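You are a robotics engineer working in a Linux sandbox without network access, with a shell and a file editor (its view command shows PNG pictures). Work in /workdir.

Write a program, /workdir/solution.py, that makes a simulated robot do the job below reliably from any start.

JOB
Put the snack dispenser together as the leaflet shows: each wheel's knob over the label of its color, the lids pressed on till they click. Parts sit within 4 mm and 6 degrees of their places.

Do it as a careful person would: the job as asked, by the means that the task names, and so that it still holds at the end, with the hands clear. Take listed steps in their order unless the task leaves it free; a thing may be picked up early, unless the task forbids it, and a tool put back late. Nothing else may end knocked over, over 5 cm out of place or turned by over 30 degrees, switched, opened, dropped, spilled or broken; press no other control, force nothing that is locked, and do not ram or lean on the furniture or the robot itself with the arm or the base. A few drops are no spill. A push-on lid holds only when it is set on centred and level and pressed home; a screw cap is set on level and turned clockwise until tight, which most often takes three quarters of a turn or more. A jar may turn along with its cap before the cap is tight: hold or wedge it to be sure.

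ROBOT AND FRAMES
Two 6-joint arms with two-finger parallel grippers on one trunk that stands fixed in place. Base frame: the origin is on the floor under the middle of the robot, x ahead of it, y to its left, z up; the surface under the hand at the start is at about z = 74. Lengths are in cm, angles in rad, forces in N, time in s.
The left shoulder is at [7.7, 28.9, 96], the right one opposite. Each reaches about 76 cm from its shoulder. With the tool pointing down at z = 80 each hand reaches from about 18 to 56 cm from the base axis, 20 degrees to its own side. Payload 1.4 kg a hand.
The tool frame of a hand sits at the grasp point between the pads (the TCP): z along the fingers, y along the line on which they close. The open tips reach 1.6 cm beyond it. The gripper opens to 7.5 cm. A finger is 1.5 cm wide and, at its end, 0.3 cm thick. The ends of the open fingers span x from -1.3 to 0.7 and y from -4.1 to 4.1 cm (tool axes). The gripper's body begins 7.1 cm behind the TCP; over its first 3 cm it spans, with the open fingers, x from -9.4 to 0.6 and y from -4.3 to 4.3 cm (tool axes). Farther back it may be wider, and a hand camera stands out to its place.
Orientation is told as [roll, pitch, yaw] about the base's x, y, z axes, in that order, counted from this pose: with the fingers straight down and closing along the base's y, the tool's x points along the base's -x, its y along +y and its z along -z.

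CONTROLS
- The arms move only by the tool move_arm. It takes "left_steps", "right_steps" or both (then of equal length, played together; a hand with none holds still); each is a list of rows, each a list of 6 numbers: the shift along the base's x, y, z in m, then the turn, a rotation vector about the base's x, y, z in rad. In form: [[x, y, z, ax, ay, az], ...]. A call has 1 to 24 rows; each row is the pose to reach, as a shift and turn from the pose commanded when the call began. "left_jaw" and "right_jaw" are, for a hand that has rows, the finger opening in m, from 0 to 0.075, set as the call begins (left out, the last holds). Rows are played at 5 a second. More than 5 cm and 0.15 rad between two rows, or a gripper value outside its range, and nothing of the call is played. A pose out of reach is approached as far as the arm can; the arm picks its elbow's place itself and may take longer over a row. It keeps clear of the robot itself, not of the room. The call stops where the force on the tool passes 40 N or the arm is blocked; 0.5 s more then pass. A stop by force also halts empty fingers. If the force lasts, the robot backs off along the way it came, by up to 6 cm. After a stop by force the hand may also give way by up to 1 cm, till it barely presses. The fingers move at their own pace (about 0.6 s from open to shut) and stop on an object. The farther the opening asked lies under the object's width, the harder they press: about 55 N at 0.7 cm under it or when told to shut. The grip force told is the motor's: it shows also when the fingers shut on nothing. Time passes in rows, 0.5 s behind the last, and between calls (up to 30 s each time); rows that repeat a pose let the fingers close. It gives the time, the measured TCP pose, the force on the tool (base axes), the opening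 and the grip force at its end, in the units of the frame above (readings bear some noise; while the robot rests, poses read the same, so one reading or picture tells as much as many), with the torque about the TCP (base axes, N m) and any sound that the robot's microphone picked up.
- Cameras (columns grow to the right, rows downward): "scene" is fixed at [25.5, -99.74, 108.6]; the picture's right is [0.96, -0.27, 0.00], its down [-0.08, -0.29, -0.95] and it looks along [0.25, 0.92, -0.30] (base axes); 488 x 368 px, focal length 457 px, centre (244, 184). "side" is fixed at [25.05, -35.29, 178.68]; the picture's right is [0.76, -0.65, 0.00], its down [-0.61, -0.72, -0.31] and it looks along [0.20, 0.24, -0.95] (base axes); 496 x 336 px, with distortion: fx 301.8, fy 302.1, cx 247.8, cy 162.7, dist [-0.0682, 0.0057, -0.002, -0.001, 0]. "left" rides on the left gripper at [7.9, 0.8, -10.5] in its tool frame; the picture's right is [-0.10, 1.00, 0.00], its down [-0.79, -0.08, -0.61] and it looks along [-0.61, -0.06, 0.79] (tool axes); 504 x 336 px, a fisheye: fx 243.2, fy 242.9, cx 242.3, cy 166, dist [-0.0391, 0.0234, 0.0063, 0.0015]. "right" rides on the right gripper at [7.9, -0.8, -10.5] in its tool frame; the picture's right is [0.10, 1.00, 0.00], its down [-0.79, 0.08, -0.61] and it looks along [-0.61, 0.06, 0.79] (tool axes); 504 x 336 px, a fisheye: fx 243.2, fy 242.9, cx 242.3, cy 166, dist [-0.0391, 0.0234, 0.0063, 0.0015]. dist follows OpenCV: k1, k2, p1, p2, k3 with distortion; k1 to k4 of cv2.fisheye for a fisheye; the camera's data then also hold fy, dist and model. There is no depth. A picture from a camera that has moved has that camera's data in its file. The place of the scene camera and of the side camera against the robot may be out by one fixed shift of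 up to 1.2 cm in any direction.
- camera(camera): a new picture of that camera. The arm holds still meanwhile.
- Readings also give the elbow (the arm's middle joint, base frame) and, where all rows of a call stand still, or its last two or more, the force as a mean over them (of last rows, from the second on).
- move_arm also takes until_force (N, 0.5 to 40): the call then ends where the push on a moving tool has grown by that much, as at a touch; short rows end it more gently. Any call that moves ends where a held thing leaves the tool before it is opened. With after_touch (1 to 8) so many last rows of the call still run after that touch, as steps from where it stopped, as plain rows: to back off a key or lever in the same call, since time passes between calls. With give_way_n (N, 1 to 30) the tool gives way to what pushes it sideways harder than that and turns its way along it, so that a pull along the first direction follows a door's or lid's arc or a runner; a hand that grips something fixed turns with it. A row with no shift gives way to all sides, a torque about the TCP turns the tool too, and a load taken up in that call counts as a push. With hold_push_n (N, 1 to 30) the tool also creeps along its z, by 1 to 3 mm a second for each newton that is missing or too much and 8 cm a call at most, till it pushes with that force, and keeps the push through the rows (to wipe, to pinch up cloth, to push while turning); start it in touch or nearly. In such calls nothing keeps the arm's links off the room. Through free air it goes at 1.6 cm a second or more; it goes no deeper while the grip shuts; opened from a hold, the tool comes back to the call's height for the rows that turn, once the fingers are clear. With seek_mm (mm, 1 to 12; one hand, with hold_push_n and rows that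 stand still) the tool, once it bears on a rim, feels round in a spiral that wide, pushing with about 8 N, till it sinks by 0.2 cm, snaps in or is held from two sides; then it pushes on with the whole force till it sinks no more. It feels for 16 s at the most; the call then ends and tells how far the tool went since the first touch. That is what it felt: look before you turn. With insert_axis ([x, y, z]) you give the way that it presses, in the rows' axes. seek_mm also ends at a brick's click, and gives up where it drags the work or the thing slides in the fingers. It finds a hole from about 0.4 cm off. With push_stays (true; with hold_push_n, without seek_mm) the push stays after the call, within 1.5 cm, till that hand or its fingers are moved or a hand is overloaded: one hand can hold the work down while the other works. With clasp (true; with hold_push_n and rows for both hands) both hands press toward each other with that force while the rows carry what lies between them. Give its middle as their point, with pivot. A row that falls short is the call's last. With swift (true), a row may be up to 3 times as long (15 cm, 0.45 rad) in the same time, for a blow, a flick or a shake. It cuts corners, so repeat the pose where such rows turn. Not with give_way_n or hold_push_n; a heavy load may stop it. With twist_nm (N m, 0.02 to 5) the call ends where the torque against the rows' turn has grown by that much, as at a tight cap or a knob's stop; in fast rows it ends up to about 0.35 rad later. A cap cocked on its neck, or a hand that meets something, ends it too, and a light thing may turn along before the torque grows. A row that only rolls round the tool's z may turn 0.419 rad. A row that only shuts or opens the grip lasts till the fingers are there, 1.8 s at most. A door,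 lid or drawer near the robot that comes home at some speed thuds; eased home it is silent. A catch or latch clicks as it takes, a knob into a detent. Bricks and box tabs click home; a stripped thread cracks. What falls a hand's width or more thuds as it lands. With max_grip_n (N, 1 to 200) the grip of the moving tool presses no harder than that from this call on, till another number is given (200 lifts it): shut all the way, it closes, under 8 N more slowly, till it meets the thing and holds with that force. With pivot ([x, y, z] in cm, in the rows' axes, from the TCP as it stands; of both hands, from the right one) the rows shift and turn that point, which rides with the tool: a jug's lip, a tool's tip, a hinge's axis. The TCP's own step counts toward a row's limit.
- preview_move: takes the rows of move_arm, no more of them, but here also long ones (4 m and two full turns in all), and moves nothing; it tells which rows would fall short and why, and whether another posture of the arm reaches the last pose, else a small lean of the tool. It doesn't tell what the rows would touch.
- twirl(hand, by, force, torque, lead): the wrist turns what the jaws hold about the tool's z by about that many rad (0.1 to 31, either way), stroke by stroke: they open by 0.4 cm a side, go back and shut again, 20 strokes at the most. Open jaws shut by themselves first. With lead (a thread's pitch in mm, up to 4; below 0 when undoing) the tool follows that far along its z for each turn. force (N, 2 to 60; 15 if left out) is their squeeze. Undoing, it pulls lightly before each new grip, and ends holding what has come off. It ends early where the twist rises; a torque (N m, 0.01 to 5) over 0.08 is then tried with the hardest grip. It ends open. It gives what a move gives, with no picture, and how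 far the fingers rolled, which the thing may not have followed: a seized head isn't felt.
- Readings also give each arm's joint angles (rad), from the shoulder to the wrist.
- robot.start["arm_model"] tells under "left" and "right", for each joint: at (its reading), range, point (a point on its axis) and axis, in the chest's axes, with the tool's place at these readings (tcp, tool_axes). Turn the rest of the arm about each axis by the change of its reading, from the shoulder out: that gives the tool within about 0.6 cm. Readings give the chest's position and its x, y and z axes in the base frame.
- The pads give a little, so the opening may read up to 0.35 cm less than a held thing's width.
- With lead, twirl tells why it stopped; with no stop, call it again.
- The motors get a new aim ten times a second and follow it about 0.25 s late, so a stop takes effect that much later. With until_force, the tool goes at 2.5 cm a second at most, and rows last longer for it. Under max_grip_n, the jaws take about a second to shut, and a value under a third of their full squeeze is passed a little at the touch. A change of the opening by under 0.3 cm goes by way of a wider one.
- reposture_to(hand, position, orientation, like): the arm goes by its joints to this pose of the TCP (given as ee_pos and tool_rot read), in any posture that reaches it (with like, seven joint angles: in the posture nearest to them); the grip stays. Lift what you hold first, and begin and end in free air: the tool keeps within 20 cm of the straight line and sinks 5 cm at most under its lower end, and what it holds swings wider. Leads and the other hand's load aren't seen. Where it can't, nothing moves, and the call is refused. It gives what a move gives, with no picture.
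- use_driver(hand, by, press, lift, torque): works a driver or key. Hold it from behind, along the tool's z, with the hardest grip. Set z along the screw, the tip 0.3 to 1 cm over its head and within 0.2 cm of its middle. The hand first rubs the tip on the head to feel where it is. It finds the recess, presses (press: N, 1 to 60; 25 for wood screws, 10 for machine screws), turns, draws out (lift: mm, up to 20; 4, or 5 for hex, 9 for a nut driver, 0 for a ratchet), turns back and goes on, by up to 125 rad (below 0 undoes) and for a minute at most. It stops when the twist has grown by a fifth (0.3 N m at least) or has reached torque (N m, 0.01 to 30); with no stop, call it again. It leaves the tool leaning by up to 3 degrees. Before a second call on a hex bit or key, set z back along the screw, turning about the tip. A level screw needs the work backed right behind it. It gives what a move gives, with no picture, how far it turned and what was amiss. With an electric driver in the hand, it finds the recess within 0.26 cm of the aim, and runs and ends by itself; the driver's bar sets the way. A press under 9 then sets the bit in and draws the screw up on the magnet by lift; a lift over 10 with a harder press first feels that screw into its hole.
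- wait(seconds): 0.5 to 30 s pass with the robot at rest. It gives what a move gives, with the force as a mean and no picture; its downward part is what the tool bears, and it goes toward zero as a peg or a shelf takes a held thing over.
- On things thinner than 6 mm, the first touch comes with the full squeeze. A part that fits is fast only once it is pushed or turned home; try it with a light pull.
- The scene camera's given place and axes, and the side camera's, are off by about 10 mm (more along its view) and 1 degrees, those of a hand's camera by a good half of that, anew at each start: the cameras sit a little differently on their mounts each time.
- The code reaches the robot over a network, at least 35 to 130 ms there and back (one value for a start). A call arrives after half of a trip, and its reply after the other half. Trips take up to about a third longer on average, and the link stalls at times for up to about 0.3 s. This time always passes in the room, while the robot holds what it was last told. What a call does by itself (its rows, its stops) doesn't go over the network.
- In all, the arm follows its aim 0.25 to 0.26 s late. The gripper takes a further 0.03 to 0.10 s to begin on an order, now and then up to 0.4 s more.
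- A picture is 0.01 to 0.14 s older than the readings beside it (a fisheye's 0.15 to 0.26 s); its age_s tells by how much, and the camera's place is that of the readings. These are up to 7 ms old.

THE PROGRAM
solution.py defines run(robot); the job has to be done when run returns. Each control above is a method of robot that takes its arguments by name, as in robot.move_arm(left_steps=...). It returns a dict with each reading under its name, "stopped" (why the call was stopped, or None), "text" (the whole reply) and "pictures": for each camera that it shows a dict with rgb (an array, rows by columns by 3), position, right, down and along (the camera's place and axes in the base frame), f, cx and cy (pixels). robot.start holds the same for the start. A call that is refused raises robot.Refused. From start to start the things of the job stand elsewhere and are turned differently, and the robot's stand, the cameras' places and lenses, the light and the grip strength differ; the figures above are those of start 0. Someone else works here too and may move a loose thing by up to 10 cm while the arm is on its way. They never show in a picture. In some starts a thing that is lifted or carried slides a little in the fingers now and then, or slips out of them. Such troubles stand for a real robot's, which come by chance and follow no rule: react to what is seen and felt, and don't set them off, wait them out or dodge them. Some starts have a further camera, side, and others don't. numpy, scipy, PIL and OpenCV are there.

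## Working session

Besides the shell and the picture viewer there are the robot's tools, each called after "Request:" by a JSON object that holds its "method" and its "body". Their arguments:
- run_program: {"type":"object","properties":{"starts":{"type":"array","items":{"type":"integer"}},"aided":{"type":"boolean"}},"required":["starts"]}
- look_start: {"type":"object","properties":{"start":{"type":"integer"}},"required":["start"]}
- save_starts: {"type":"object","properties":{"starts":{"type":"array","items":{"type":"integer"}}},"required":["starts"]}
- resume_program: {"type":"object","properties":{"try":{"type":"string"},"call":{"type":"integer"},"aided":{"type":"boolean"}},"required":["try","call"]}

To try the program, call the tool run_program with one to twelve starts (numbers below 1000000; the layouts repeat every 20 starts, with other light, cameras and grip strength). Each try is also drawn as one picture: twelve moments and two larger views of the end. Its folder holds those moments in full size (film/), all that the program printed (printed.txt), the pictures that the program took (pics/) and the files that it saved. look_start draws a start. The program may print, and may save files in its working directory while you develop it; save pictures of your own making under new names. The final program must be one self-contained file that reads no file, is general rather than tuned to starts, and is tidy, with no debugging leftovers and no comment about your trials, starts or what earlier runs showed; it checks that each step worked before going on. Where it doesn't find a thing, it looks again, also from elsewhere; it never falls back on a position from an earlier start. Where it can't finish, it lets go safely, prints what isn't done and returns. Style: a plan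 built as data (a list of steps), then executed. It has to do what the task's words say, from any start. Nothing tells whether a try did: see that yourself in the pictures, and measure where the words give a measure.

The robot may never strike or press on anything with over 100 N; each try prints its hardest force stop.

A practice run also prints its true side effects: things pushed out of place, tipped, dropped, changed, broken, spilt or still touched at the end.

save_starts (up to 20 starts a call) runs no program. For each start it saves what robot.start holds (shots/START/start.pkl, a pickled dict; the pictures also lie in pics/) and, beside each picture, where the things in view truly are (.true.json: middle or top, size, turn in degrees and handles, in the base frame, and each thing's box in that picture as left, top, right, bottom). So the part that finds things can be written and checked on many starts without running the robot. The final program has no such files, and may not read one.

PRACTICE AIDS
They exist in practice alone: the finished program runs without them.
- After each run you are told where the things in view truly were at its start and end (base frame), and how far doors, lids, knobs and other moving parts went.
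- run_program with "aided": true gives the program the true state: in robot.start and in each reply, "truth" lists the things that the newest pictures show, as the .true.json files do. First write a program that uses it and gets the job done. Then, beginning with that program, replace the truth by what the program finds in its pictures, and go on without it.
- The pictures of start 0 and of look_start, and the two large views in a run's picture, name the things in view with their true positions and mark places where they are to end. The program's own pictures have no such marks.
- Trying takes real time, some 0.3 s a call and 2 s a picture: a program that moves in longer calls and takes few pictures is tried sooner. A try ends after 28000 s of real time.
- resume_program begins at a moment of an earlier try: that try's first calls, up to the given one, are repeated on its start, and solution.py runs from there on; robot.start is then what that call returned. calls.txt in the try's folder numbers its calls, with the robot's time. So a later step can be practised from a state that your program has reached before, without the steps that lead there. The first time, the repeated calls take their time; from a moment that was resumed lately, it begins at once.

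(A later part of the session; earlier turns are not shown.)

```bash
cd /workdir && ls -la . dev dev/src && wc -l dev/src/*.py dev/*.py && cat dev/mk.sh && cat dev/src/1_geom.py dev/src/2_shapes.py
```

```text
.:
total 120
drwxr-xr-x  8 agent agent  4096 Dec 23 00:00 .
drwxr-xr-x 22 root  root   4096 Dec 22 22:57 ..
drwxr-xr-x  3 agent agent  4096 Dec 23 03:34 dev
-rw-r--r--  1 agent agent  1157 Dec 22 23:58 km.py
-rw-r--r--  1 agent agent   509 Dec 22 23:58 lay.py
drwxr-xr-x  2 agent agent  4096 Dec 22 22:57 pics
drwxr-xr-x 33 agent agent  4096 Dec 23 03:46 runs
drwxr-xr-x 22 agent agent  4096 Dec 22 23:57 shots
-rw-r--r--  1 agent agent 81529 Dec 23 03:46 solution.py
drwxr-xr-x  3 agent agent  4096 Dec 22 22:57 start0
drwxr-xr-x  2 agent agent  4096 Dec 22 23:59 v

dev:
total 184
drwxr-xr-x 3 agent agent  4096 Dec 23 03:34 .
drwxr-xr-x 8 agent agent  4096 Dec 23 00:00 ..
-rw-r--r-- 1 agent agent  1247 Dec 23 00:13 P.pkl
-rwxr-xr-x 1 agent agent   276 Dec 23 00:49 all.sh
-rw-r--r-- 1 agent agent  2130 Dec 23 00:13 am.py
-rw-r--r-- 1 agent agent  1617 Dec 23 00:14 am2.py
-rw-r--r-- 1 agent agent  3866 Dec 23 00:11 ba.py
-rw-r--r-- 1 agent agent  4400 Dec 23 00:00 base0.py
-rw-r--r-- 1 agent agent 24238 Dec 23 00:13 cams.pkl
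-rw-r--r-- 1 agent agent   784 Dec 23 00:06 crop.py
-rw-r--r-- 1 agent agent   781 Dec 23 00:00 ex1.py
-rw-r--r-- 1 agent agent  1237 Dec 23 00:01 ex2.py
-rw-r--r-- 1 agent agent  1025 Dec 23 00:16 ex3.py
-rw-r--r-- 1 agent agent  1098 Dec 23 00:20 ex4.py
-rw-r--r-- 1 agent agent  2398 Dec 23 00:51 fake.py
-rw-r--r-- 1 agent agent  2863 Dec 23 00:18 fing.py
-rwxr-xr-x 1 agent agent   229 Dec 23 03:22 lg.sh
-rw-r--r-- 1 agent agent   161 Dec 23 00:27 lib.py
-rw-r--r-- 1 agent agent  3842 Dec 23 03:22 log.py
-rwxr-xr-x 1 agent agent    85 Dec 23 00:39 mk.sh
-rw-r--r-- 1 agent agent  1248 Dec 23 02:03 res.py
-rw-r--r-- 1 agent agent   585 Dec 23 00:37 sh.py
drwxr-xr-x 2 agent agent  4096 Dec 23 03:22 src
-rw-r--r-- 1 agent agent   598 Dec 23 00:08 t1.py
-rw-r--r-- 1 agent agent   752 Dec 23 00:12 t2.py
-rw-r--r-- 1 agent agent  1264 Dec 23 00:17 t3.py
-rw-r--r-- 1 agent agent  1062 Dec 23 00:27 t4.py
-rw-r--r-- 1 agent agent  1321 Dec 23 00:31 t5.py
-rw-r--r-- 1 agent agent   494 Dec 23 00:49 t6.py
-rw-r--r-- 1 agent agent   498 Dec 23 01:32 t7.py
-rw-r--r-- 1 agent agent  1201 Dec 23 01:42 t8.py
-rw-r--r-- 1 agent agent  1375 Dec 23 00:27 tools.py
-rw-r--r-- 1 agent agent 12063 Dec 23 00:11 vis0.py
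-rw-r--r-- 1 agent agent  3998 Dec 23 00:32 x1.py
-rw-r--r-- 1 agent agent   624 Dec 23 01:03 x2.py
-rw-r--r-- 1 agent agent   996 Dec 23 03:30 x3.py
-rw-r--r-- 1 agent agent   199 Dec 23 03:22 x4.py
-rw-r--r-- 1 agent agent  2471 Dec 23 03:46 x5.py

dev/src:
total 96
drwxr-xr-x 2 agent agent  4096 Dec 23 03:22 .
drwxr-xr-x 3 agent agent  4096 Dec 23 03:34 ..
-rw-r--r-- 1 agent agent  5055 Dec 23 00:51 1_geom.py
-rw-r--r-- 1 agent agent  9981 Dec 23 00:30 2_shapes.py
-rw-r--r-- 1 agent agent  7884 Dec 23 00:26 3_vision.py
-rw-r--r-- 1 agent agent  8362 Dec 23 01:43 4_world.py
-rw-r--r-- 1 agent agent 16836 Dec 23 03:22 5_plan.py
-rw-r--r-- 1 agent agent  3962 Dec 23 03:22 6_move.py
-rw-r--r-- 1 agent agent 20513 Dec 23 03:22 8_job.py
   164 dev/src/1_geom.py
   247 dev/src/2_shapes.py
   142 dev/src/3_vision.py
   213 dev/src/4_world.py
   314 dev/src/5_plan.py
    84 dev/src/6_move.py
   404 dev/src/8_job.py
    37 dev/am.py
    23 dev/am2.py
    61 dev/ba.py
    86 dev/base0.py
    13 dev/crop.py
    13 dev/ex1.py
    22 dev/ex2.py
    17 dev/ex3.py
    19 dev/ex4.py
    44 dev/fake.py
    40 dev/fing.py
     3 dev/lib.py
    58 dev/log.py
    23 dev/res.py
     9 dev/sh.py
     9 dev/t1.py
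     8 dev/t2.py
    14 dev/t3.py
    15 dev/t4.py
    18 dev/t5.py
     9 dev/t6.py
     9 dev/t7.py
    23 dev/t8.py
    23 dev/tools.py
   182 dev/vis0.py
    51 dev/x1.py
    16 dev/x2.py
    18 dev/x3.py
     6 dev/x4.py
    36 dev/x5.py
  2473 total
#!/bin/bash
cd /workdir/dev; cat src/[1-9]*.py tools.py log.py "$@" > ../solution.py
"""Assembles the snack dispenser.

The hand cameras fit edge models of the parts. A Kalman filter keeps the parts'
poses together with each arm's errors. Lengths are in cm, angles in rad.
"""
from collections import namedtuple
from functools import cached_property, lru_cache
from itertools import product
from operator import attrgetter

import cv2
import numpy as np
from scipy.linalg import block_diag
from scipy.spatial import ConvexHull
from scipy.spatial.transform import Rotation

TABLE = 74.0
SIDE = {'left': 1.0, 'right': -1.0}
OTHER = {'left': 'right', 'right': 'left'}
DEG = np.pi / 180
UP = np.array([0.0, 0.0, 1.0])


class Trouble(Exception):
    """A step did not work out."""


# ------------------------------------------------------------------ geometry

def rot(vector):
    return cv2.Rodrigues(np.asarray(vector, float))[0]


def rx(angle):
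    return rot([angle, 0, 0])


def ry(angle):
    return rot([0, angle, 0])


def rz(angle):
    return rot([0, 0, angle])


def pose(R=None, p=(0, 0, 0)):
    T = np.eye(4)
    if R is not None:
        T[:3, :3] = R
    T[:3, 3] = p
    return T


def inv(T):
    return pose(T[:3, :3].T, -T[:3, :3].T @ T[:3, 3])


def place(T, points):
    """Points moved by a pose, or by each of a stack of poses."""
    return np.asarray(points, float) @ np.swapaxes(T[..., :3, :3], -1, -2) + T[..., None, :3, 3]


def shifted(T, shift):
    out = T.copy()
    out[..., :3, 3] += shift
    return out


def twist(T, step):
    """T shifted by step[:3] and turned about its own origin by step[3:]."""
    return pose(rot(step[3:]) @ T[:3, :3], T[:3, 3] + step[:3])


def gap(A, B):
    """The twist that takes B to A."""
    return np.r_[A[:3, 3] - B[:3, 3], Rotation.from_matrix(A[:3, :3] @ B[:3, :3].T).as_rotvec()]


def lever(arm):
    """Carries a twist over to a point that lies `arm` away."""
    A = np.eye(6)
    A[:3, 3:] = np.cross(arm, np.eye(3))
    return A


def unit(v):
    return v / (np.linalg.norm(v, axis=-1, keepdims=True) + 1e-12)


def norm(v):
    return np.linalg.norm(v, axis=-1)


def yaw_of(T):
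    return np.arctan2(T[1, 0], T[0, 0])


def wrap(angle):
    return (angle + np.pi) % (2 * np.pi) - np.pi


# ---------------------------------------------------------------- kinematics

DOWN = np.diag([-1.0, 1.0, -1.0])
FLANGE = np.array([[0.0, 0, 1], [0, 1, 0], [-1, 0, 0]])
UPPER, FORE, KINK = 26.4, np.hypot(24.5, 6), np.arctan2(24.5, 6)
WRIST, HAND = 7.4, np.array([16.63, 0, -4.4])
JOINT_LOW = np.array([-2.5, -1.53, -KINK, -1.535, -1.535, -2.059])
JOINT_HIGH = np.array([2.5, 2.05, 1.48, 1.535, 1.535, 2.059])


def shoulder(hand):
    return np.array([6.0, 30.0 * SIDE[hand], 96.0])


def skeleton(hand, q):
    """Elbow and both wrist joints for: base yaw, shoulder, elbow, wrist pitch, wrist yaw, roll."""
    angles = np.cumsum(q[..., 1:4], -1) + [0, KINK, np.pi / 2]
    out = 2 + np.cumsum([UPPER, FORE, WRIST] * np.sin(angles), -1)
    up = np.cumsum([UPPER, FORE, WRIST] * np.cos(angles), -1)
    return shoulder(hand) + np.stack([out * np.cos(q[..., :1]), out * np.sin(q[..., :1]), up], -1)


def forward(hand, q):
    """Tool pose for joint angles, or for rows of them."""
    arm = Rotation.from_euler('ZY', np.stack([q[..., 0], q[..., 1:4].sum(-1)], -1))
    R = (arm * Rotation.from_euler('ZX', q[..., 4:])).as_matrix()
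    T = np.zeros(q.shape[:-1] + (4, 4))
    T[..., :3, :3], T[..., :3, 3], T[..., 3, 3] = R @ FLANGE, skeleton(hand, q)[..., 2, :] + R @ HAND, 1
    return T


def sag_torques(q):
    """What gravity puts on shoulder, elbow and wrist pitch, in N m."""
    wrist = 0.6 * np.cos(q[..., 1:4].sum(-1))
    elbow = 4.9 * np.cos(q[..., 1] + q[..., 2] - 0.24) + wrist
    return np.stack([8.4 * np.sin(q[..., 1]) + elbow, elbow, wrist], -1)


def inverse(hand, T):
    """Joint angles for a pose or a stack of poses; the elbow is straight where out of reach."""
    R = T[..., :3, :3] @ FLANGE.T
    w = T[..., :3, 3] - R @ HAND - shoulder(hand)
    yaw = np.arctan2(w[..., 1], w[..., 0])
    c, s = np.cos(yaw)[..., None], np.sin(yaw)[..., None]
    out, across = c * R[..., 0, :] + s * R[..., 1, :], c * R[..., 1, :] - s * R[..., 0, :]
    pitch = np.arctan2(-R[..., 2, 0], out[..., 0])
    r = np.hypot(w[..., 0], w[..., 1]) - 2 - WRIST * np.cos(pitch)
    h = w[..., 2] + WRIST * np.sin(pitch)
    bend = np.arccos(np.clip((r * r + h * h - UPPER ** 2 - FORE ** 2) / (2 * UPPER * FORE), -1, 1))
    lean = np.arctan2(r, h) - np.arctan2(FORE * np.sin(bend), UPPER + FORE * np.cos(bend))
    return np.stack([yaw, lean, bend - KINK, pitch - lean - bend + KINK,
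                     np.arcsin(np.clip(across[..., 0], -1, 1)),
                     np.arctan2(-across[..., 2], across[..., 1])], -1)


def tool_pose(point, heading, tilt, roll=0.0):
    """Fingers down, leant by `tilt` so that they point toward `heading`."""
    return pose(rz(heading) @ ry(-tilt) @ DOWN @ rz(roll), point)


def read_pose(reply, hand):
    R = Rotation.from_euler('xyz', reply[hand + '_tool_rot']).as_matrix()
    return pose(R @ DOWN, reply[hand + '_ee_pos'])


# -------------------------------------------------------------------- shapes

class Shape:
    """Edges to look for, convex solids that hide edges, and boxes to keep clear of.

    An edge's `lit` points to the side of it that is usually the brighter one.
    """
    SPACING = 0.35

    def __init__(self):
        self.frame = np.eye(4)
        self.rows, self.solids = [], []

    def line(self, a, b, lit=(0, 0, 0), radius=0.0):
        a, b = place(self.frame, [a, b])
        length = norm(b - a)
        n = max(1, int((length - 0.3) / self.SPACING))
        for t in 0.5 + (np.arange(n) - (n - 1) / 2) / n * max(length - 0.3, 0) / length:
            self.rows.append(np.r_[a + t * (b - a), (b - a) / length, self.frame[:3, :3] @ lit, radius])

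    def arc(self, centre, r, lit=0, start=0.0, sweep=2 * np.pi):
        n = int(max(12 * sweep / (2 * np.pi), r * sweep / self.SPACING))
        R = self.frame[:3, :3]
        for angle in start + (np.arange(n) + 0.5) / n * sweep:
            u = np.array([np.cos(angle), np.sin(angle), 0])
            self.rows.append(np.r_[place(self.frame, [centre + r * u])[0], R @ np.cross(UP, u), R @ u * lit, 0])

    def rect(self, centre, hx, hy, lit=0, r=0.0):
        for k, (a, b) in enumerate([(hx, hy), (hy, hx)] * 2):
            R = rz(k * np.pi / 2)
            self.line(centre + R @ [a, r - b, 0], centre + R @ [a, b - r, 0], R[:, 0] * lit)
            if r:
                self.arc(centre + R @ [a - r, b - r, 0], r, lit, k * np.pi / 2, np.pi / 2)

    def posts(self, hx, hy, low, high):
        for x, y in product((-hx, hx), (-hy, hy)):
            self.line((x, y, low), (x, y, high))

    def rod(self, x, r, low, high):
        for side in (-r, r):
            self.line((x, 0, low), (x, 0, high), radius=side)
        self.hull([(x + r * np.cos(a), r * np.sin(a), z) for a in np.arange(8) * np.pi / 4 for z in (low, high)])

    def hull(self, points):
        planes = ConvexHull(place(self.frame, points)).equations
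        self.solids.append(planes[np.unique(planes.round(4), axis=0, return_index=True)[1]])

    def block(self, xs, ys, zs):
        self.hull(list(product(xs, ys, zs)))

    def slab(self, hx, hy, r, height):
        self.hull([(i * (hx - a), j * (hy - b), z) for i, j in product((-1, 1), repeat=2)
                   for a, b in ((0, 0.8 * r), (0.8 * r, 0)) for z in (0, height)])

    def finish(self, *boxes):
        """Each box is given by its lowest and highest x, y and z."""
        rows = np.array(self.rows)
        self.points, self.ways, self.lit, self.radius = rows[:, :3], rows[:, 3:6], rows[:, 6:9], rows[:, 9]
        most = max([len(planes) for planes in self.solids] + [1])
        self.planes = np.array([np.vstack([planes] + [planes[:1]] * (most - len(planes)))
                                for planes in self.solids]).reshape(-1, most, 4)
        self.boxes = np.array(boxes, float).reshape(-1, 3, 2)
        self.skin = np.vstack([np.zeros((0, 3))] + [box_skin(box) for box in self.boxes])
        return self


def box_skin(box):
    grid = np.array(list(product(*[np.linspace(a, b, 2 + int((b - a) / 2.2)) for a, b in box])))
    return grid[np.isclose(grid[:, :, None], box).any((1, 2))]


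def both(half):
    return -half, half


SOCKET_X, CHUTE_X = 10.8, 4.7
LABEL_Y, LABEL_Z = -4.76, 1.68


def foot_shape():
    s = Shape()
    s.slab(12.94, 6.42, 1.6, 1.68)
    s.rect((0, 0, 1.68), 12.91, 6.39, 1, 1.6)
    s.rect((0, 0, 0.18), 12.94, 6.42, 1, 1.6)
    for k in (-1, 1):
        s.rod(k * SOCKET_X, 1.54, 1.68, 3.8)
        s.arc((k * SOCKET_X, 0, 3.8), 1.54)
        s.arc((k * SOCKET_X, 0, 3.8), 1.02, 1)
        s.arc((k * SOCKET_X, 0, 1.68), 1.54, 1)
        s.rect((k * CHUTE_X, LABEL_Y, LABEL_Z), 4.035, 1.24, -1)
    return s.finish([both(13), both(6.5), (0, 1.8)],
                    *[[(x - 1.5, x + 1.5), both(1.5), (1.8, 3.8)] for x in both(SOCKET_X)])


def bridge_shape():
    s = Shape()
    s.slab(12.47, 2.8, 0.9, 1.6)
    s.rect((0, 0, 0.06), 12.46, 2.78, 0, 0.9)
    s.rect((0, 0, 1.6), 12.5, 2.82, 0, 0.9)
    for k in (-1, 1):
        s.arc((k * SOCKET_X, 0, 1.6), 0.62, 1)
        s.rect((k * CHUTE_X, 0, 1.6), 2.25, 1.85, 1)
    return s.finish([both(12.5), both(2.8), (0, 1.6)])


def block_shape():
    s = Shape()
    s.block(both(6.5), both(2.8), (0, 2.6))
    s.posts(6.5, 2.8, 0, 2.6)
    for z in (0.13, 2.6):
        s.rect((0, 0, z), 6.5, 2.8)
    return s.finish([both(6.5), both(2.8), (0, 2.6)])


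def leg_shape():
    s = Shape()
    s.rod(0, 0.98, 0, 8.5)
    s.rod(0, 0.58, 8.5, 10.3)
    for z, r in ((0, 0.98), (8.52, 0.98), (10.48, 0.47)):
        s.arc((0, 0, z), r)
    return s.finish([both(1), both(1), (0, 8.5)], [both(0.6), both(0.6), (8.5, 10.5)])


def chute_shape():
    s = Shape()
    hx, hy, wall, slot, low, floor, top = 2.8, 2.6, 0.31, 0.55, 2.4, 4.6, 8.8
    s.block(both(2.2), both(1.8), (0, low))
    s.block(both(hx), both(hy), (low, floor))
    s.posts(2.2, 1.8, 0, low)
    s.rect((0, 0, 0), 2.2, 1.8)
    s.posts(hx, hy, low, top)
    s.rect((0, 0, low), hx, hy)
    for i in (-1, 1):
        s.block((i * hx, i * (hx - wall)), both(hy), (floor, top))
        s.line((i * hx, -hy, top), (i * hx, hy, top), (-i, 0, 0))
        s.line((i * (hx - wall), wall - hy, top), (i * (hx - wall), hy - wall, top), (i, 0, 0))
        s.line((-slot, i * hy, floor), (slot, i * hy, floor))
        for j in (-1, 1):
            s.block((i * slot, i * hx), (j * hy, j * (hy - wall)), (floor, top))
            for inset, lit in ((0, -j), (wall, j)):
                y = j * (hy - inset)
                s.line((i * (slot + 0.5), y, top), (i * (hx - inset), y, top), (0, lit, 0))
                s.line((i * slot, y, floor), (i * slot, y, top - 0.75))
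    return s.finish([both(hx), both(hy), (low, top)], [both(2.2), both(1.8), (0, low)])


def canister_shape():
    s = Shape()
    hx, hy, wall, low, rim, top = 4.24, 2.93, 0.34, 1.29, 10.44, 11.2
    for i in (-1, 1):
        s.block((i * hx, i * (hx - wall)), both(hy), (rim, top))
        s.block(both(hx), (i * hy, i * (hy - wall)), (rim, top))
    s.rect((0, 0, top), hx, hy, -1)
    s.rect((0, 0, top), hx - wall, hy - wall, 1)
    s.rect((0, 0, rim), hx, hy)
    s.rect((0, 0, rim), hx - wall, hy - wall)
    s.posts(4.2, 2.9, low, rim)
    s.rect((0, 0, low), 4.2, 2.9)
    s.rect((0, 0, 0.08), 2.45, 2.23)
    s.rect((0, 0, 1.49), 2.17, 1.96)
    return s.finish([both(4.2), both(2.9), (low, 6)], [both(2.45), both(2.25), (0, low)],
                    *[[(x - 0.15, x + 0.15), both(2.9), (6, top)] for x in both(4.07)],
                    *[[both(4.2), (y - 0.15, y + 0.15), (6, top)] for y in both(2.77)])


def lid_shape():
    s = Shape()
    s.block(both(4.33), both(3.02), (0.64, 0.97))
    s.block(both(3.8), both(2.41), (0, 0.64))
    s.rect((0, 0, 0.97), 4.33, 3.02, 1)
    s.rect((0, 0, 0.64), 4.33, 3.02, 1)
    s.rect((0, 0, 0), 3.8, 2.41, 1)
    s.rod(0, 0.83, 0.97, 2.22)
    s.arc((0, 0, 2.52), 1.05, -1)
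    s.arc((0, 0, 0.97), 0.83, 1)
    return s.finish([both(4.3), both(3), (0, 1)], [both(1), both(1), (1, 2.7)])


def wheel_shape(paddles):
    s = Shape()
    axle = s.frame = pose(rx(-np.pi / 2))
    s.rod(0, 1.31, -3.67, -2.4)
    s.rod(0, 0.35, -2.4, -1.19)
    s.rod(0, 0.35, 2.93, 3.8)
    for z, r in ((-3.67, 1.31), (-2.4, 1.31), (3.8, 0.35)):
        s.arc((0, 0, z), r)
    for k in range(paddles):
        s.frame = axle @ pose(rz(np.pi / 2 + np.pi * (1 + 2 * k) / paddles))
        s.block((0, 2.1), both(0.08), (-1.19, 2.93))
        s.line((2.1, 0, -1.19), (2.1, 0, 2.93))
        for z in (-1.19, 2.93):
            s.line((0.7, 0, z), (2.1, 0, z))
    return s.finish([both(1.9), (-1.2, 2.9), both(1.6)], [both(1.2), (-3.7, -2.4), both(1.2)],
                    [both(0.4), (-2.4, 3.8), both(0.4)])


SHAPES = {'foot': foot_shape(), 'bridge': bridge_shape(), 'block': block_shape(), 'leg': leg_shape(),
          'chute': chute_shape(), 'canister': canister_shape(), 'lid': lid_shape(),
          'orange': wheel_shape(4), 'green': wheel_shape(6)}
REST_HEIGHT = {'orange': 1.58, 'green': 1.88}

FINGER_INNER = [(-0.47, 0.02, 1.5), (-1.75, 0.01, 0), (-3.27, 0.11, -1.7), (-4.9, 0.24, -3.4)]
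FINGER_OUTER = [(0.64, 0.25, 1.4), (0.64, 0.51, 0), (0.64, 0.74, -1.3), (0.65, 1.31, -2.7), (0.65, 1.86, -4)]


@lru_cache(64)
def finger_outline(width):
    s = Shape()
    for k in (-1, 1):
        s.frame = pose(np.diag([1, k, 1]), (0, k * width / 2, 0))
        for outline, lit in ((FINGER_INNER, -1), (FINGER_OUTER, 1)):
            for a, b in zip(outline, outline[1:]):
                s.line(a, b, (0, lit, 0))
        for y in (0.1, 0.2):
            s.line((0.51, y - 0.05, 1.6), (0.51, y + 0.05, 1.6), (0, 0, 1))
    return s.finish()


@lru_cache(64)
def hand_solid(width):
    """What the hand hides from a camera."""
    s = Shape()
    s.line((0, 0, 0), UP)
    for k in (-1, 1):
        s.frame = pose(np.diag([1, k, 1]), (0, k * width / 2, 0))
        s.hull([(0.8, -0.15, 1.8), (-0.6, -0.15, 1.8), (0.8, 0.45, 1.8), (-0.6, 0.45, 1.8), (0.9, -0.15, -7),
                (0.9, 3.2, -7), (-8, -0.15, -7), (-8, 3.2, -7), (0.9, 2.8, -5)])
    s.frame = np.eye(4)
    s.block((-9.5, 1.5), both(6), (-14, -6.3))
    return s.finish()


@lru_cache(64)
def hand_balls(width):
    """Balls (x, y, z, radius) that fill the hand."""
    balls = []
    for z, back, thick in ((1.45, -0.7, 0.3), (0.8, -1.2, 0.4), (0, -1.9, 0.52), (-1, -2.9, 0.8),
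                           (-2, -4, 1.2), (-3.4, -5.8, 1.8), (-5.4, -9.2, 2.8)):
        r = thick / 2
        for x in np.linspace(back + r, 0.7 - r, 2 + int((0.7 - back) / (1.0 + thick))):
            balls += [(x, k * (width / 2 + r), z, r) for k in (-1, 1)]
    balls += [(x, y, -7.6, 1.6) for x in (-8, -5.6, -3.2, -0.8) for y in np.linspace(-4.2, 4.2, 5)]
    balls += [(-4.4, 0, z, 3.3) for z in (-11, -14, -17)]
    balls += [(-8, 0, -9.5, 2.2), (-8.5, 0, -16.6, 3.2), (1.5, 0, -10, 1.8), (4.8, 0, -10.6, 1.6), (8.3, 0, -11.2, 2.6)]
    return np.array(balls)
```

```bash
cd /workdir && cat dev/src/3_vision.py dev/src/4_world.py
```

```text
# -------------------------------------------------------------------- vision

Edges = namedtuple('Edges', 'points pixels normals slopes lit weights')
Fit = namedtuple('Fit', 'step info pull support count')


def camera_pose(picture):
    axes = np.array([picture['right'], picture['down'], picture['along']]).T
    return pose(Rotation.from_matrix(axes).as_matrix(), picture['position'])


def hidden(points, eye, bodies):
    """Which points the solids of the (shape, pose) pairs hide from the eye."""
    out = np.zeros(len(points), bool)
    for shape, T in bodies:
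        if len(shape.planes) and len(points):
            local = place(inv(T), points)
            depth = -(shape.planes[..., :3] @ local.T + shape.planes[..., 3:] + 0.03)
            rate = shape.planes[..., :3] @ (place(inv(T), [eye]) - local).T + 1e-12
            t = depth / rate
            out |= (np.where(rate < 0, t, 0).max(1) < np.where(rate > 0, t, 1).min(1).clip(max=1)).any(0)
    return out


def match(offsets, strengths, expected, sigma):
    """The likely offset of each edge point, and how sure that is."""
    p = strengths * np.exp(-0.5 * ((offsets - expected[:, None]) / sigma) ** 2)
    total = p.sum(1)
    return (p * offsets).sum(1) / (total + 1e-9), total / (total + 0.15)


class View:
    """A fisheye picture and the pose T that its camera is believed to have."""

    def __init__(self, picture):
        self.T = camera_pose(picture)
        self.focal = np.array([picture['f'], picture.get('fy', picture['f'])])
        self.centre = np.array([picture['cx'], picture['cy']])
        self.bend = np.r_[np.array(picture['dist'])[::-1], 1]
        self.rgb = cv2.GaussianBlur(picture['rgb'].astype(np.float32), (0, 0), 0.5)
        self.size = np.array(self.rgb.shape[1::-1])
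        light = self.rgb.mean(2)
        level = cv2.GaussianBlur(light, (0, 0), 6)[..., None] + 50
        colours = np.dstack([light, self.rgb[..., 0] - self.rgb[..., 2], 1.5 * (self.rgb[..., 1] - light)])
        self.gx, self.gy = [cv2.Scharr(colours, -1, *order, scale=1 / 32) / level for order in ((1, 0), (0, 1))]

    def pixels(self, points):
        c = (points - self.T[:3, 3]) @ self.T[:3, :3]
        r = np.hypot(c[..., 0], c[..., 1]) + 1e-9
        angle = np.minimum(np.arctan2(r, c[..., 2]), 1.5)
        return c[..., :2] * (angle * np.polyval(self.bend, angle ** 2) / r)[..., None] * self.focal + self.centre

    def inside(self, pixels):
        return ((pixels > 3) & (pixels < self.size - 4)).all(-1) & (norm(pixels - self.centre) < 262)

    def edges(self, shape, T, hiders):
        """The shape's edge points in view; slopes are pixels per twist of the shape."""
        eye = self.T[:3, 3]
        points, ways = place(T, shape.points), shape.ways @ T[:3, :3].T
        across = np.cross(ways, unit(points - eye))
        points = points + unit(across) * shape.radius[:, None]
        keep = np.flatnonzero(self.inside(self.pixels(points)) & (norm(across) > 0.3))
        keep = keep[~hidden(points[keep], eye, [(shape, T)] + hiders)]
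        points, pixels = points[keep], self.pixels(points[keep])
        moves = np.stack([(self.pixels(points + 0.01 * axis) - pixels) / 0.01 for axis in np.eye(3)], -1)
        along = np.einsum('nij,nj->ni', moves, ways[keep])
        normals = unit(along)[:, ::-1] * [-1, 1]
        lit = np.sign(np.einsum('ni,nij,nj->n', normals, moves, shape.lit[keep] @ T[:3, :3].T))
        slopes = np.concatenate([moves, np.cross((points - T[:3, 3])[:, None], moves)], -1)
        return Edges(points, pixels, normals, slopes, lit, np.minimum(1, norm(along) * Shape.SPACING / 4))

    def peaks(self, edges, reach):
        """Offsets and strengths of the picture's edges along each normal."""
        steps = np.arange(-reach - 0.5, reach + 0.6, 0.5)
        n = edges.normals
        tangents = n[:, ::-1] * [1, -1]
        gx = gy = 0
        for shift in (-1.3, 0, 1.3):
            at = ((edges.pixels + shift * tangents)[:, None] + steps[:, None] * n[:, None]).astype(np.float32)
            gx = gx + cv2.remap(self.gx, at, None, cv2.INTER_CUBIC) / 3
            gy = gy + cv2.remap(self.gy, at, None, cv2.INTER_CUBIC) / 3
        across, along = [gx * u[:, 0, None, None] + gy * u[:, 1, None, None] for u in (n, tangents)]
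        size = norm(across)
        before, here, after = size[:, :-2], size[:, 1:-1], size[:, 2:]
        strengths = ((here > before) & (here >= after)) * here ** 2 / (here ** 2 + 0.015 ** 2)
        strengths *= np.exp(-(norm(along)[:, 1:-1] / (here + 1e-6) / 0.45) ** 2)
        strengths *= np.where(across[:, 1:-1, 0] * edges.lit[:, None] < -0.5 * here, 0.15, 1)
        fine = (before - after) / np.minimum(before - 2 * here + after, -1e-9)
        return steps[1:-1] + 0.25 * np.clip(fine, -1, 1), strengths

    @cached_property
    def edge_maps(self):
        """Edge strength in eight directions, blurred much and little."""
        maps = {2.6: [], 1.2: []}
        for angle in np.arange(8) * np.pi / 8:
            c, s = np.cos(angle), np.sin(angle)
            across, along = ((self.gx * c + self.gy * s) ** 2).sum(2), ((self.gy * c - self.gx * s) ** 2).sum(2)
            strength = np.maximum(across - 3 * along, 0) / (across + 0.025 ** 2)
            for blur, layers in maps.items():
                layer = cv2.GaussianBlur(strength, (0, 0), blur)
                layers.append(np.pad(layer - cv2.blur(layer, (21, 21)), 1))
        return [np.array(layers) for layers in maps.values()]

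    def search(self, edges, spread):
        """The twist, of those that the spread allows, that lays most edge points on edges."""
        pick = slice(None, None, 1 + len(edges.points) // 110)
        pixels, slopes, normals = edges.pixels[pick], edges.slopes[pick], edges.normals[pick]
        layer = np.round(np.arctan2(normals[:, 1], normals[:, 0]) / np.pi * 8).astype(int) % 8
        values, vectors = np.linalg.eigh(spread)
        root = vectors * np.sqrt(np.maximum(values, 0))
        rng = np.random.default_rng(0)
        best = np.zeros((1, 6))
        for level, scale, tries, keep in ((0, 1.1, 1500, 40), (0, 0.3, 25, 30), (1, 0.15, 30, 15), (1, 0.07, 40, 1)):
            draws = np.vstack([best, np.repeat(best, tries, 0) + scale * rng.normal(size=(len(best) * tries, 6))])
            at = np.clip(np.round(pixels + np.einsum('nij,kj->kni', slopes, draws @ root.T, optimize=True)) + 1,
                         0, self.size + 1).astype(int)
            score = self.edge_maps[level][layer, at[..., 1], at[..., 0]].mean(1) - 0.001 * (draws ** 2).sum(1)
            best = draws[np.argsort(-score)[:keep]]
        return root @ best[0]

    def fit(self, shape, T, spread, hiders):
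        """Fits the shape near T. Gives the twist, and its evidence in information form."""
        edges = self.edges(shape, T, hiders)
        if len(edges.points) < 12:
            return None
        doubt = np.sqrt(np.einsum('nij,jk,nik->', edges.slopes, spread, edges.slopes) / len(edges.points))
        step = self.search(edges, spread) if doubt > 3 else np.zeros(6)
        for reach, sigmas in ((5, (2.2, 1.9, 1.6, 1.4, 1.2)), (3, (1.1, 1.0, 0.9, 0.8, 0.7, 0.7))):
            edges = self.edges(shape, twist(T, step), hiders)
            if len(edges.points) < 12:
                return None
            offsets, strengths = self.peaks(edges, reach)
            H = np.einsum('ni,nij->nj', edges.normals, edges.slopes)
            offsets = offsets + (H @ step)[:, None]
            for sigma in sigmas:
                found, sure = match(offsets, strengths, H @ step, sigma)
                weighted = H.T * sure * edges.weights / max(sigma, 1.0) ** 2
                info, pull = weighted @ H, weighted @ found
                step = spread @ np.linalg.solve(np.eye(6) + info @ spread, pull)
        return Fit(step, info, pull, np.average(sure, weights=edges.weights), edges.weights.sum())


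# --------------------------------------------------------------- world model

def variances(shift, turn):
    """A twist's covariance from its deviations in cm and degrees."""
    return np.diag(np.r_[np.broadcast_to(shift, 3), np.broadcast_to(turn, 3) * DEG] ** 2)


class Node:
    """A frame whose pose T in its parent is estimated."""
    size = 6
    slope = np.eye(6)

    def __init__(self, parent, T):
        self.parent, self.T = parent, T

    def nudge(self, step):
        self.T = twist(self.T, step)


class Chain(Node):
    """An arm's joints, read with offsets and sagging under the arm's weight."""
    size = 9

    def __init__(self, parent, hand, reading):
        self.parent, self.hand, self.reading = parent, hand, reading
        self.errors = np.r_[np.zeros(6), 0.1 * DEG, 0.1 * DEG, 0.9 * DEG]

    def offsets(self, q, errors):
        sag = errors[..., 6:] * sag_torques(q)
        return errors[..., :6] + sag @ np.eye(6)[1:4]

    def bent(self, q, errors):
        return shifted(forward(self.hand, q + self.offsets(q, errors)), -shoulder(self.hand))

    @property
    def T(self):
        return self.bent(inverse(self.hand, self.reading), self.errors)

    @property
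    def slope(self):
        here = self.T
        near = self.bent(inverse(self.hand, self.reading), self.errors + 1e-5 * np.eye(9))
        return np.array([gap(T, here) for T in near]).T / 1e-5

    def nudge(self, step):
        self.errors = self.errors + step


class Thing(Node):
    """A part. Its parent is None on the table, the tool in a hand, or the foot once it is fitted."""

    def __init__(self, kind, T):
        super().__init__(None, T)
        self.kind, self.shape = kind, SHAPES[kind]
        self.misses, self.side, self.home, self.grasp = 0, None, None, None


Arm = namedtuple('Arm', 'base chain tool camera')


class World:
    SLACK = variances(0.07, 0.15)
    NEW = variances((3, 3, 0.01), (0.1, 0.1, 15))
    NUDGED = variances((0.25, 0.25, 0.01), (0.1, 0.1, 2.5))
    IN_HAND = variances((0.2, 0.05, 0.2), (1, 3, 1))
    SEATED = variances(0.06, 1)

    def __init__(self, start):
        self.nodes, self.things, self.arms, self.widths = [], [], {}, {}
        self.P = np.zeros((0, 0))
        for hand in SIDE:
            reading = read_pose(start, hand)
            base = self.add(Node(None, pose(p=shoulder(hand))), variances(0.7, 1.0))
            chain = self.add(Chain(base, hand, reading), np.diag(np.r_[[2.3] * 6, 0.05, 0.07, 0.5] * DEG) ** 2)
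            tool = self.add(Node(chain, np.eye(4)), self.SLACK)
            mount = inv(reading) @ camera_pose(start['pictures'][hand])
            self.arms[hand] = Arm(base, chain, tool, self.add(Node(tool, mount), variances(0.45, 0.4)))
            self.widths[hand] = start[hand + '_width']

    def add(self, node, spread):
        node.span = slice(len(self.P), len(self.P) + node.size)
        self.nodes.append(node)
        self.P = block_diag(self.P, spread)
        return node

    def loosen(self, node, spread):
        self.P[node.span, node.span] += spread

    def may_turn(self, node, point, degrees):
        """Allows for a turn about the upright through a point."""
        step = both_ways(self.where(node.parent)).T @ lever(self.where(node)[:3, 3] - point)[:, 5] * degrees * DEG
        self.loosen(node, np.outer(step, step))

    def reset(self, node, parent, T, spread):
        """Gives the node a pose that owes nothing to earlier pictures."""
        node.parent, node.T = parent, T
        self.P[node.span] = self.P[:, node.span] = 0
        self.loosen(node, spread)

    def locate(self, node):
        """The node's pose in the room, and its twist per change of the state."""
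        if node is None:
            return np.eye(4), np.zeros((6, len(self.P)))
        above, J = self.locate(node.parent)
        T = above @ node.T
        J = lever(T[:3, 3] - above[:3, 3]) @ J
        J[:, node.span] += both_ways(above) @ node.slope
        return T, J

    def where(self, node):
        return np.eye(4) if node is None else self.where(node.parent) @ node.T

    def between(self, node, other):
        """The node's pose, and the slope of its twist against the other node."""
        (T, J), (base, K) = self.locate(node), self.locate(other)
        return T, J - lever(T[:3, 3] - base[:3, 3]) @ K

    def hand_over(self, node, parent):
        """Changes the node's parent and keeps what is known of its pose."""
        T, J = self.between(node, parent)
        above = self.where(parent)
        change = np.eye(len(self.P))
        change[node.span] = both_ways(above).T @ J
        self.P = change @ self.P @ change.T
        node.parent, node.T = parent, inv(above) @ T

    def update(self, A, info, pull):
        """Takes in evidence about the twist A @ state."""
        gain = self.P @ A.T @ np.linalg.inv(np.eye(len(A)) + info @ A @ self.P @ A.T)
        step = gain @ pull
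        self.P = self.P - gain @ info @ A @ self.P
        self.P = (self.P + self.P.T) / 2
        for node in self.nodes:
            node.nudge(step[node.span])

    def read(self, reply):
        """Takes new readings. The farther an arm went, the less its slack is the same."""
        for hand, arm in self.arms.items():
            reading = read_pose(reply, hand)
            moved = gap(reading, arm.chain.reading)
            same = np.exp(-norm(moved[:3]) / 12 - norm(moved[3:]) / 0.6 - 0.01)
            arm.chain.reading, self.widths[hand] = reading, reply[hand + '_width']
            arm.tool.T = twist(np.eye(4), same * gap(arm.tool.T, np.eye(4)))
            self.P[arm.tool.span] *= same
            self.P[:, arm.tool.span] *= same
            self.loosen(arm.tool, (1 - same ** 2) * self.SLACK)

    def tool(self, hand):
        return self.where(self.arms[hand].tool)

    def tool_at(self, hand, q):
        """Where the tool truly is when the joints read q."""
        arm = self.arms[hand]
        return arm.base.T @ arm.chain.bent(q, arm.chain.errors) @ arm.tool.T

    def joints(self, hand, T):
        """What the joints read when the tool truly is at T."""
        arm = self.arms[hand]
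        q = true = inverse(hand, shifted(inv(arm.base.T) @ T @ inv(arm.tool.T), shoulder(hand)))
        for _ in range(3):
            q = true - arm.chain.offsets(q, arm.chain.errors)
        return np.where(true[..., 2:3] > 0.1 - KINK, q, JOINT_LOW)

    def held(self, hand):
        return next((thing for thing in self.things if thing.parent is self.arms[hand].tool), None)

    def hiders(self, but=None):
        return ([(hand_solid(round(self.widths[hand], 1)), self.tool(hand)) for hand in SIDE]
                + [(thing.shape, self.where(thing)) for thing in self.things if thing is not but])

    def see_fingers(self, hand, view):
        arm = self.arms[hand]
        if self.widths[hand] > 1.8 and not self.held(hand):
            view.T = self.where(arm.camera)
            T, A = self.between(arm.tool, arm.camera)
            fit = view.fit(finger_outline(round(self.widths[hand], 2)), T, A @ self.P @ A.T, [])
            if fit and fit.support > 0.55:
                self.update(A, fit.info, fit.pull)

    def see(self, hand, view, thing, slips):
        """Fits one thing and updates the state. A slip is a spread by which it may have moved unseen."""
        camera = self.arms[hand].camera
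        view.T = self.where(camera)
        T, A = self.between(thing, camera)
        known, axes, hiders = A @ self.P @ A.T, A[:, thing.span], self.hiders(thing)
        fit = None
        for slip in slips:
            loose = known + axes @ slip @ axes.T
            fit = view.fit(thing.shape, T, loose, hiders)
            if fit is None or fit.count < 10:
                return None
            if convincing(thing.kind, fit):
                if likelihood(loose, fit) > likelihood(known, fit) + 3:
                    self.loosen(thing, slip)
                self.update(A, fit.info, fit.pull)
                thing.misses = 0
                break
        return fit


def both_ways(T):
    return np.kron(np.eye(2), T[:3, :3])


def likelihood(spread, fit):
    M = np.eye(6) + fit.info @ spread
    return 0.5 * fit.pull @ spread @ np.linalg.solve(M, fit.pull) - 0.5 * np.linalg.slogdet(M)[1]


def convincing(kind, fit):
    return fit is not None and fit.support > 0.36 + 0.9 / np.sqrt(fit.count)
```

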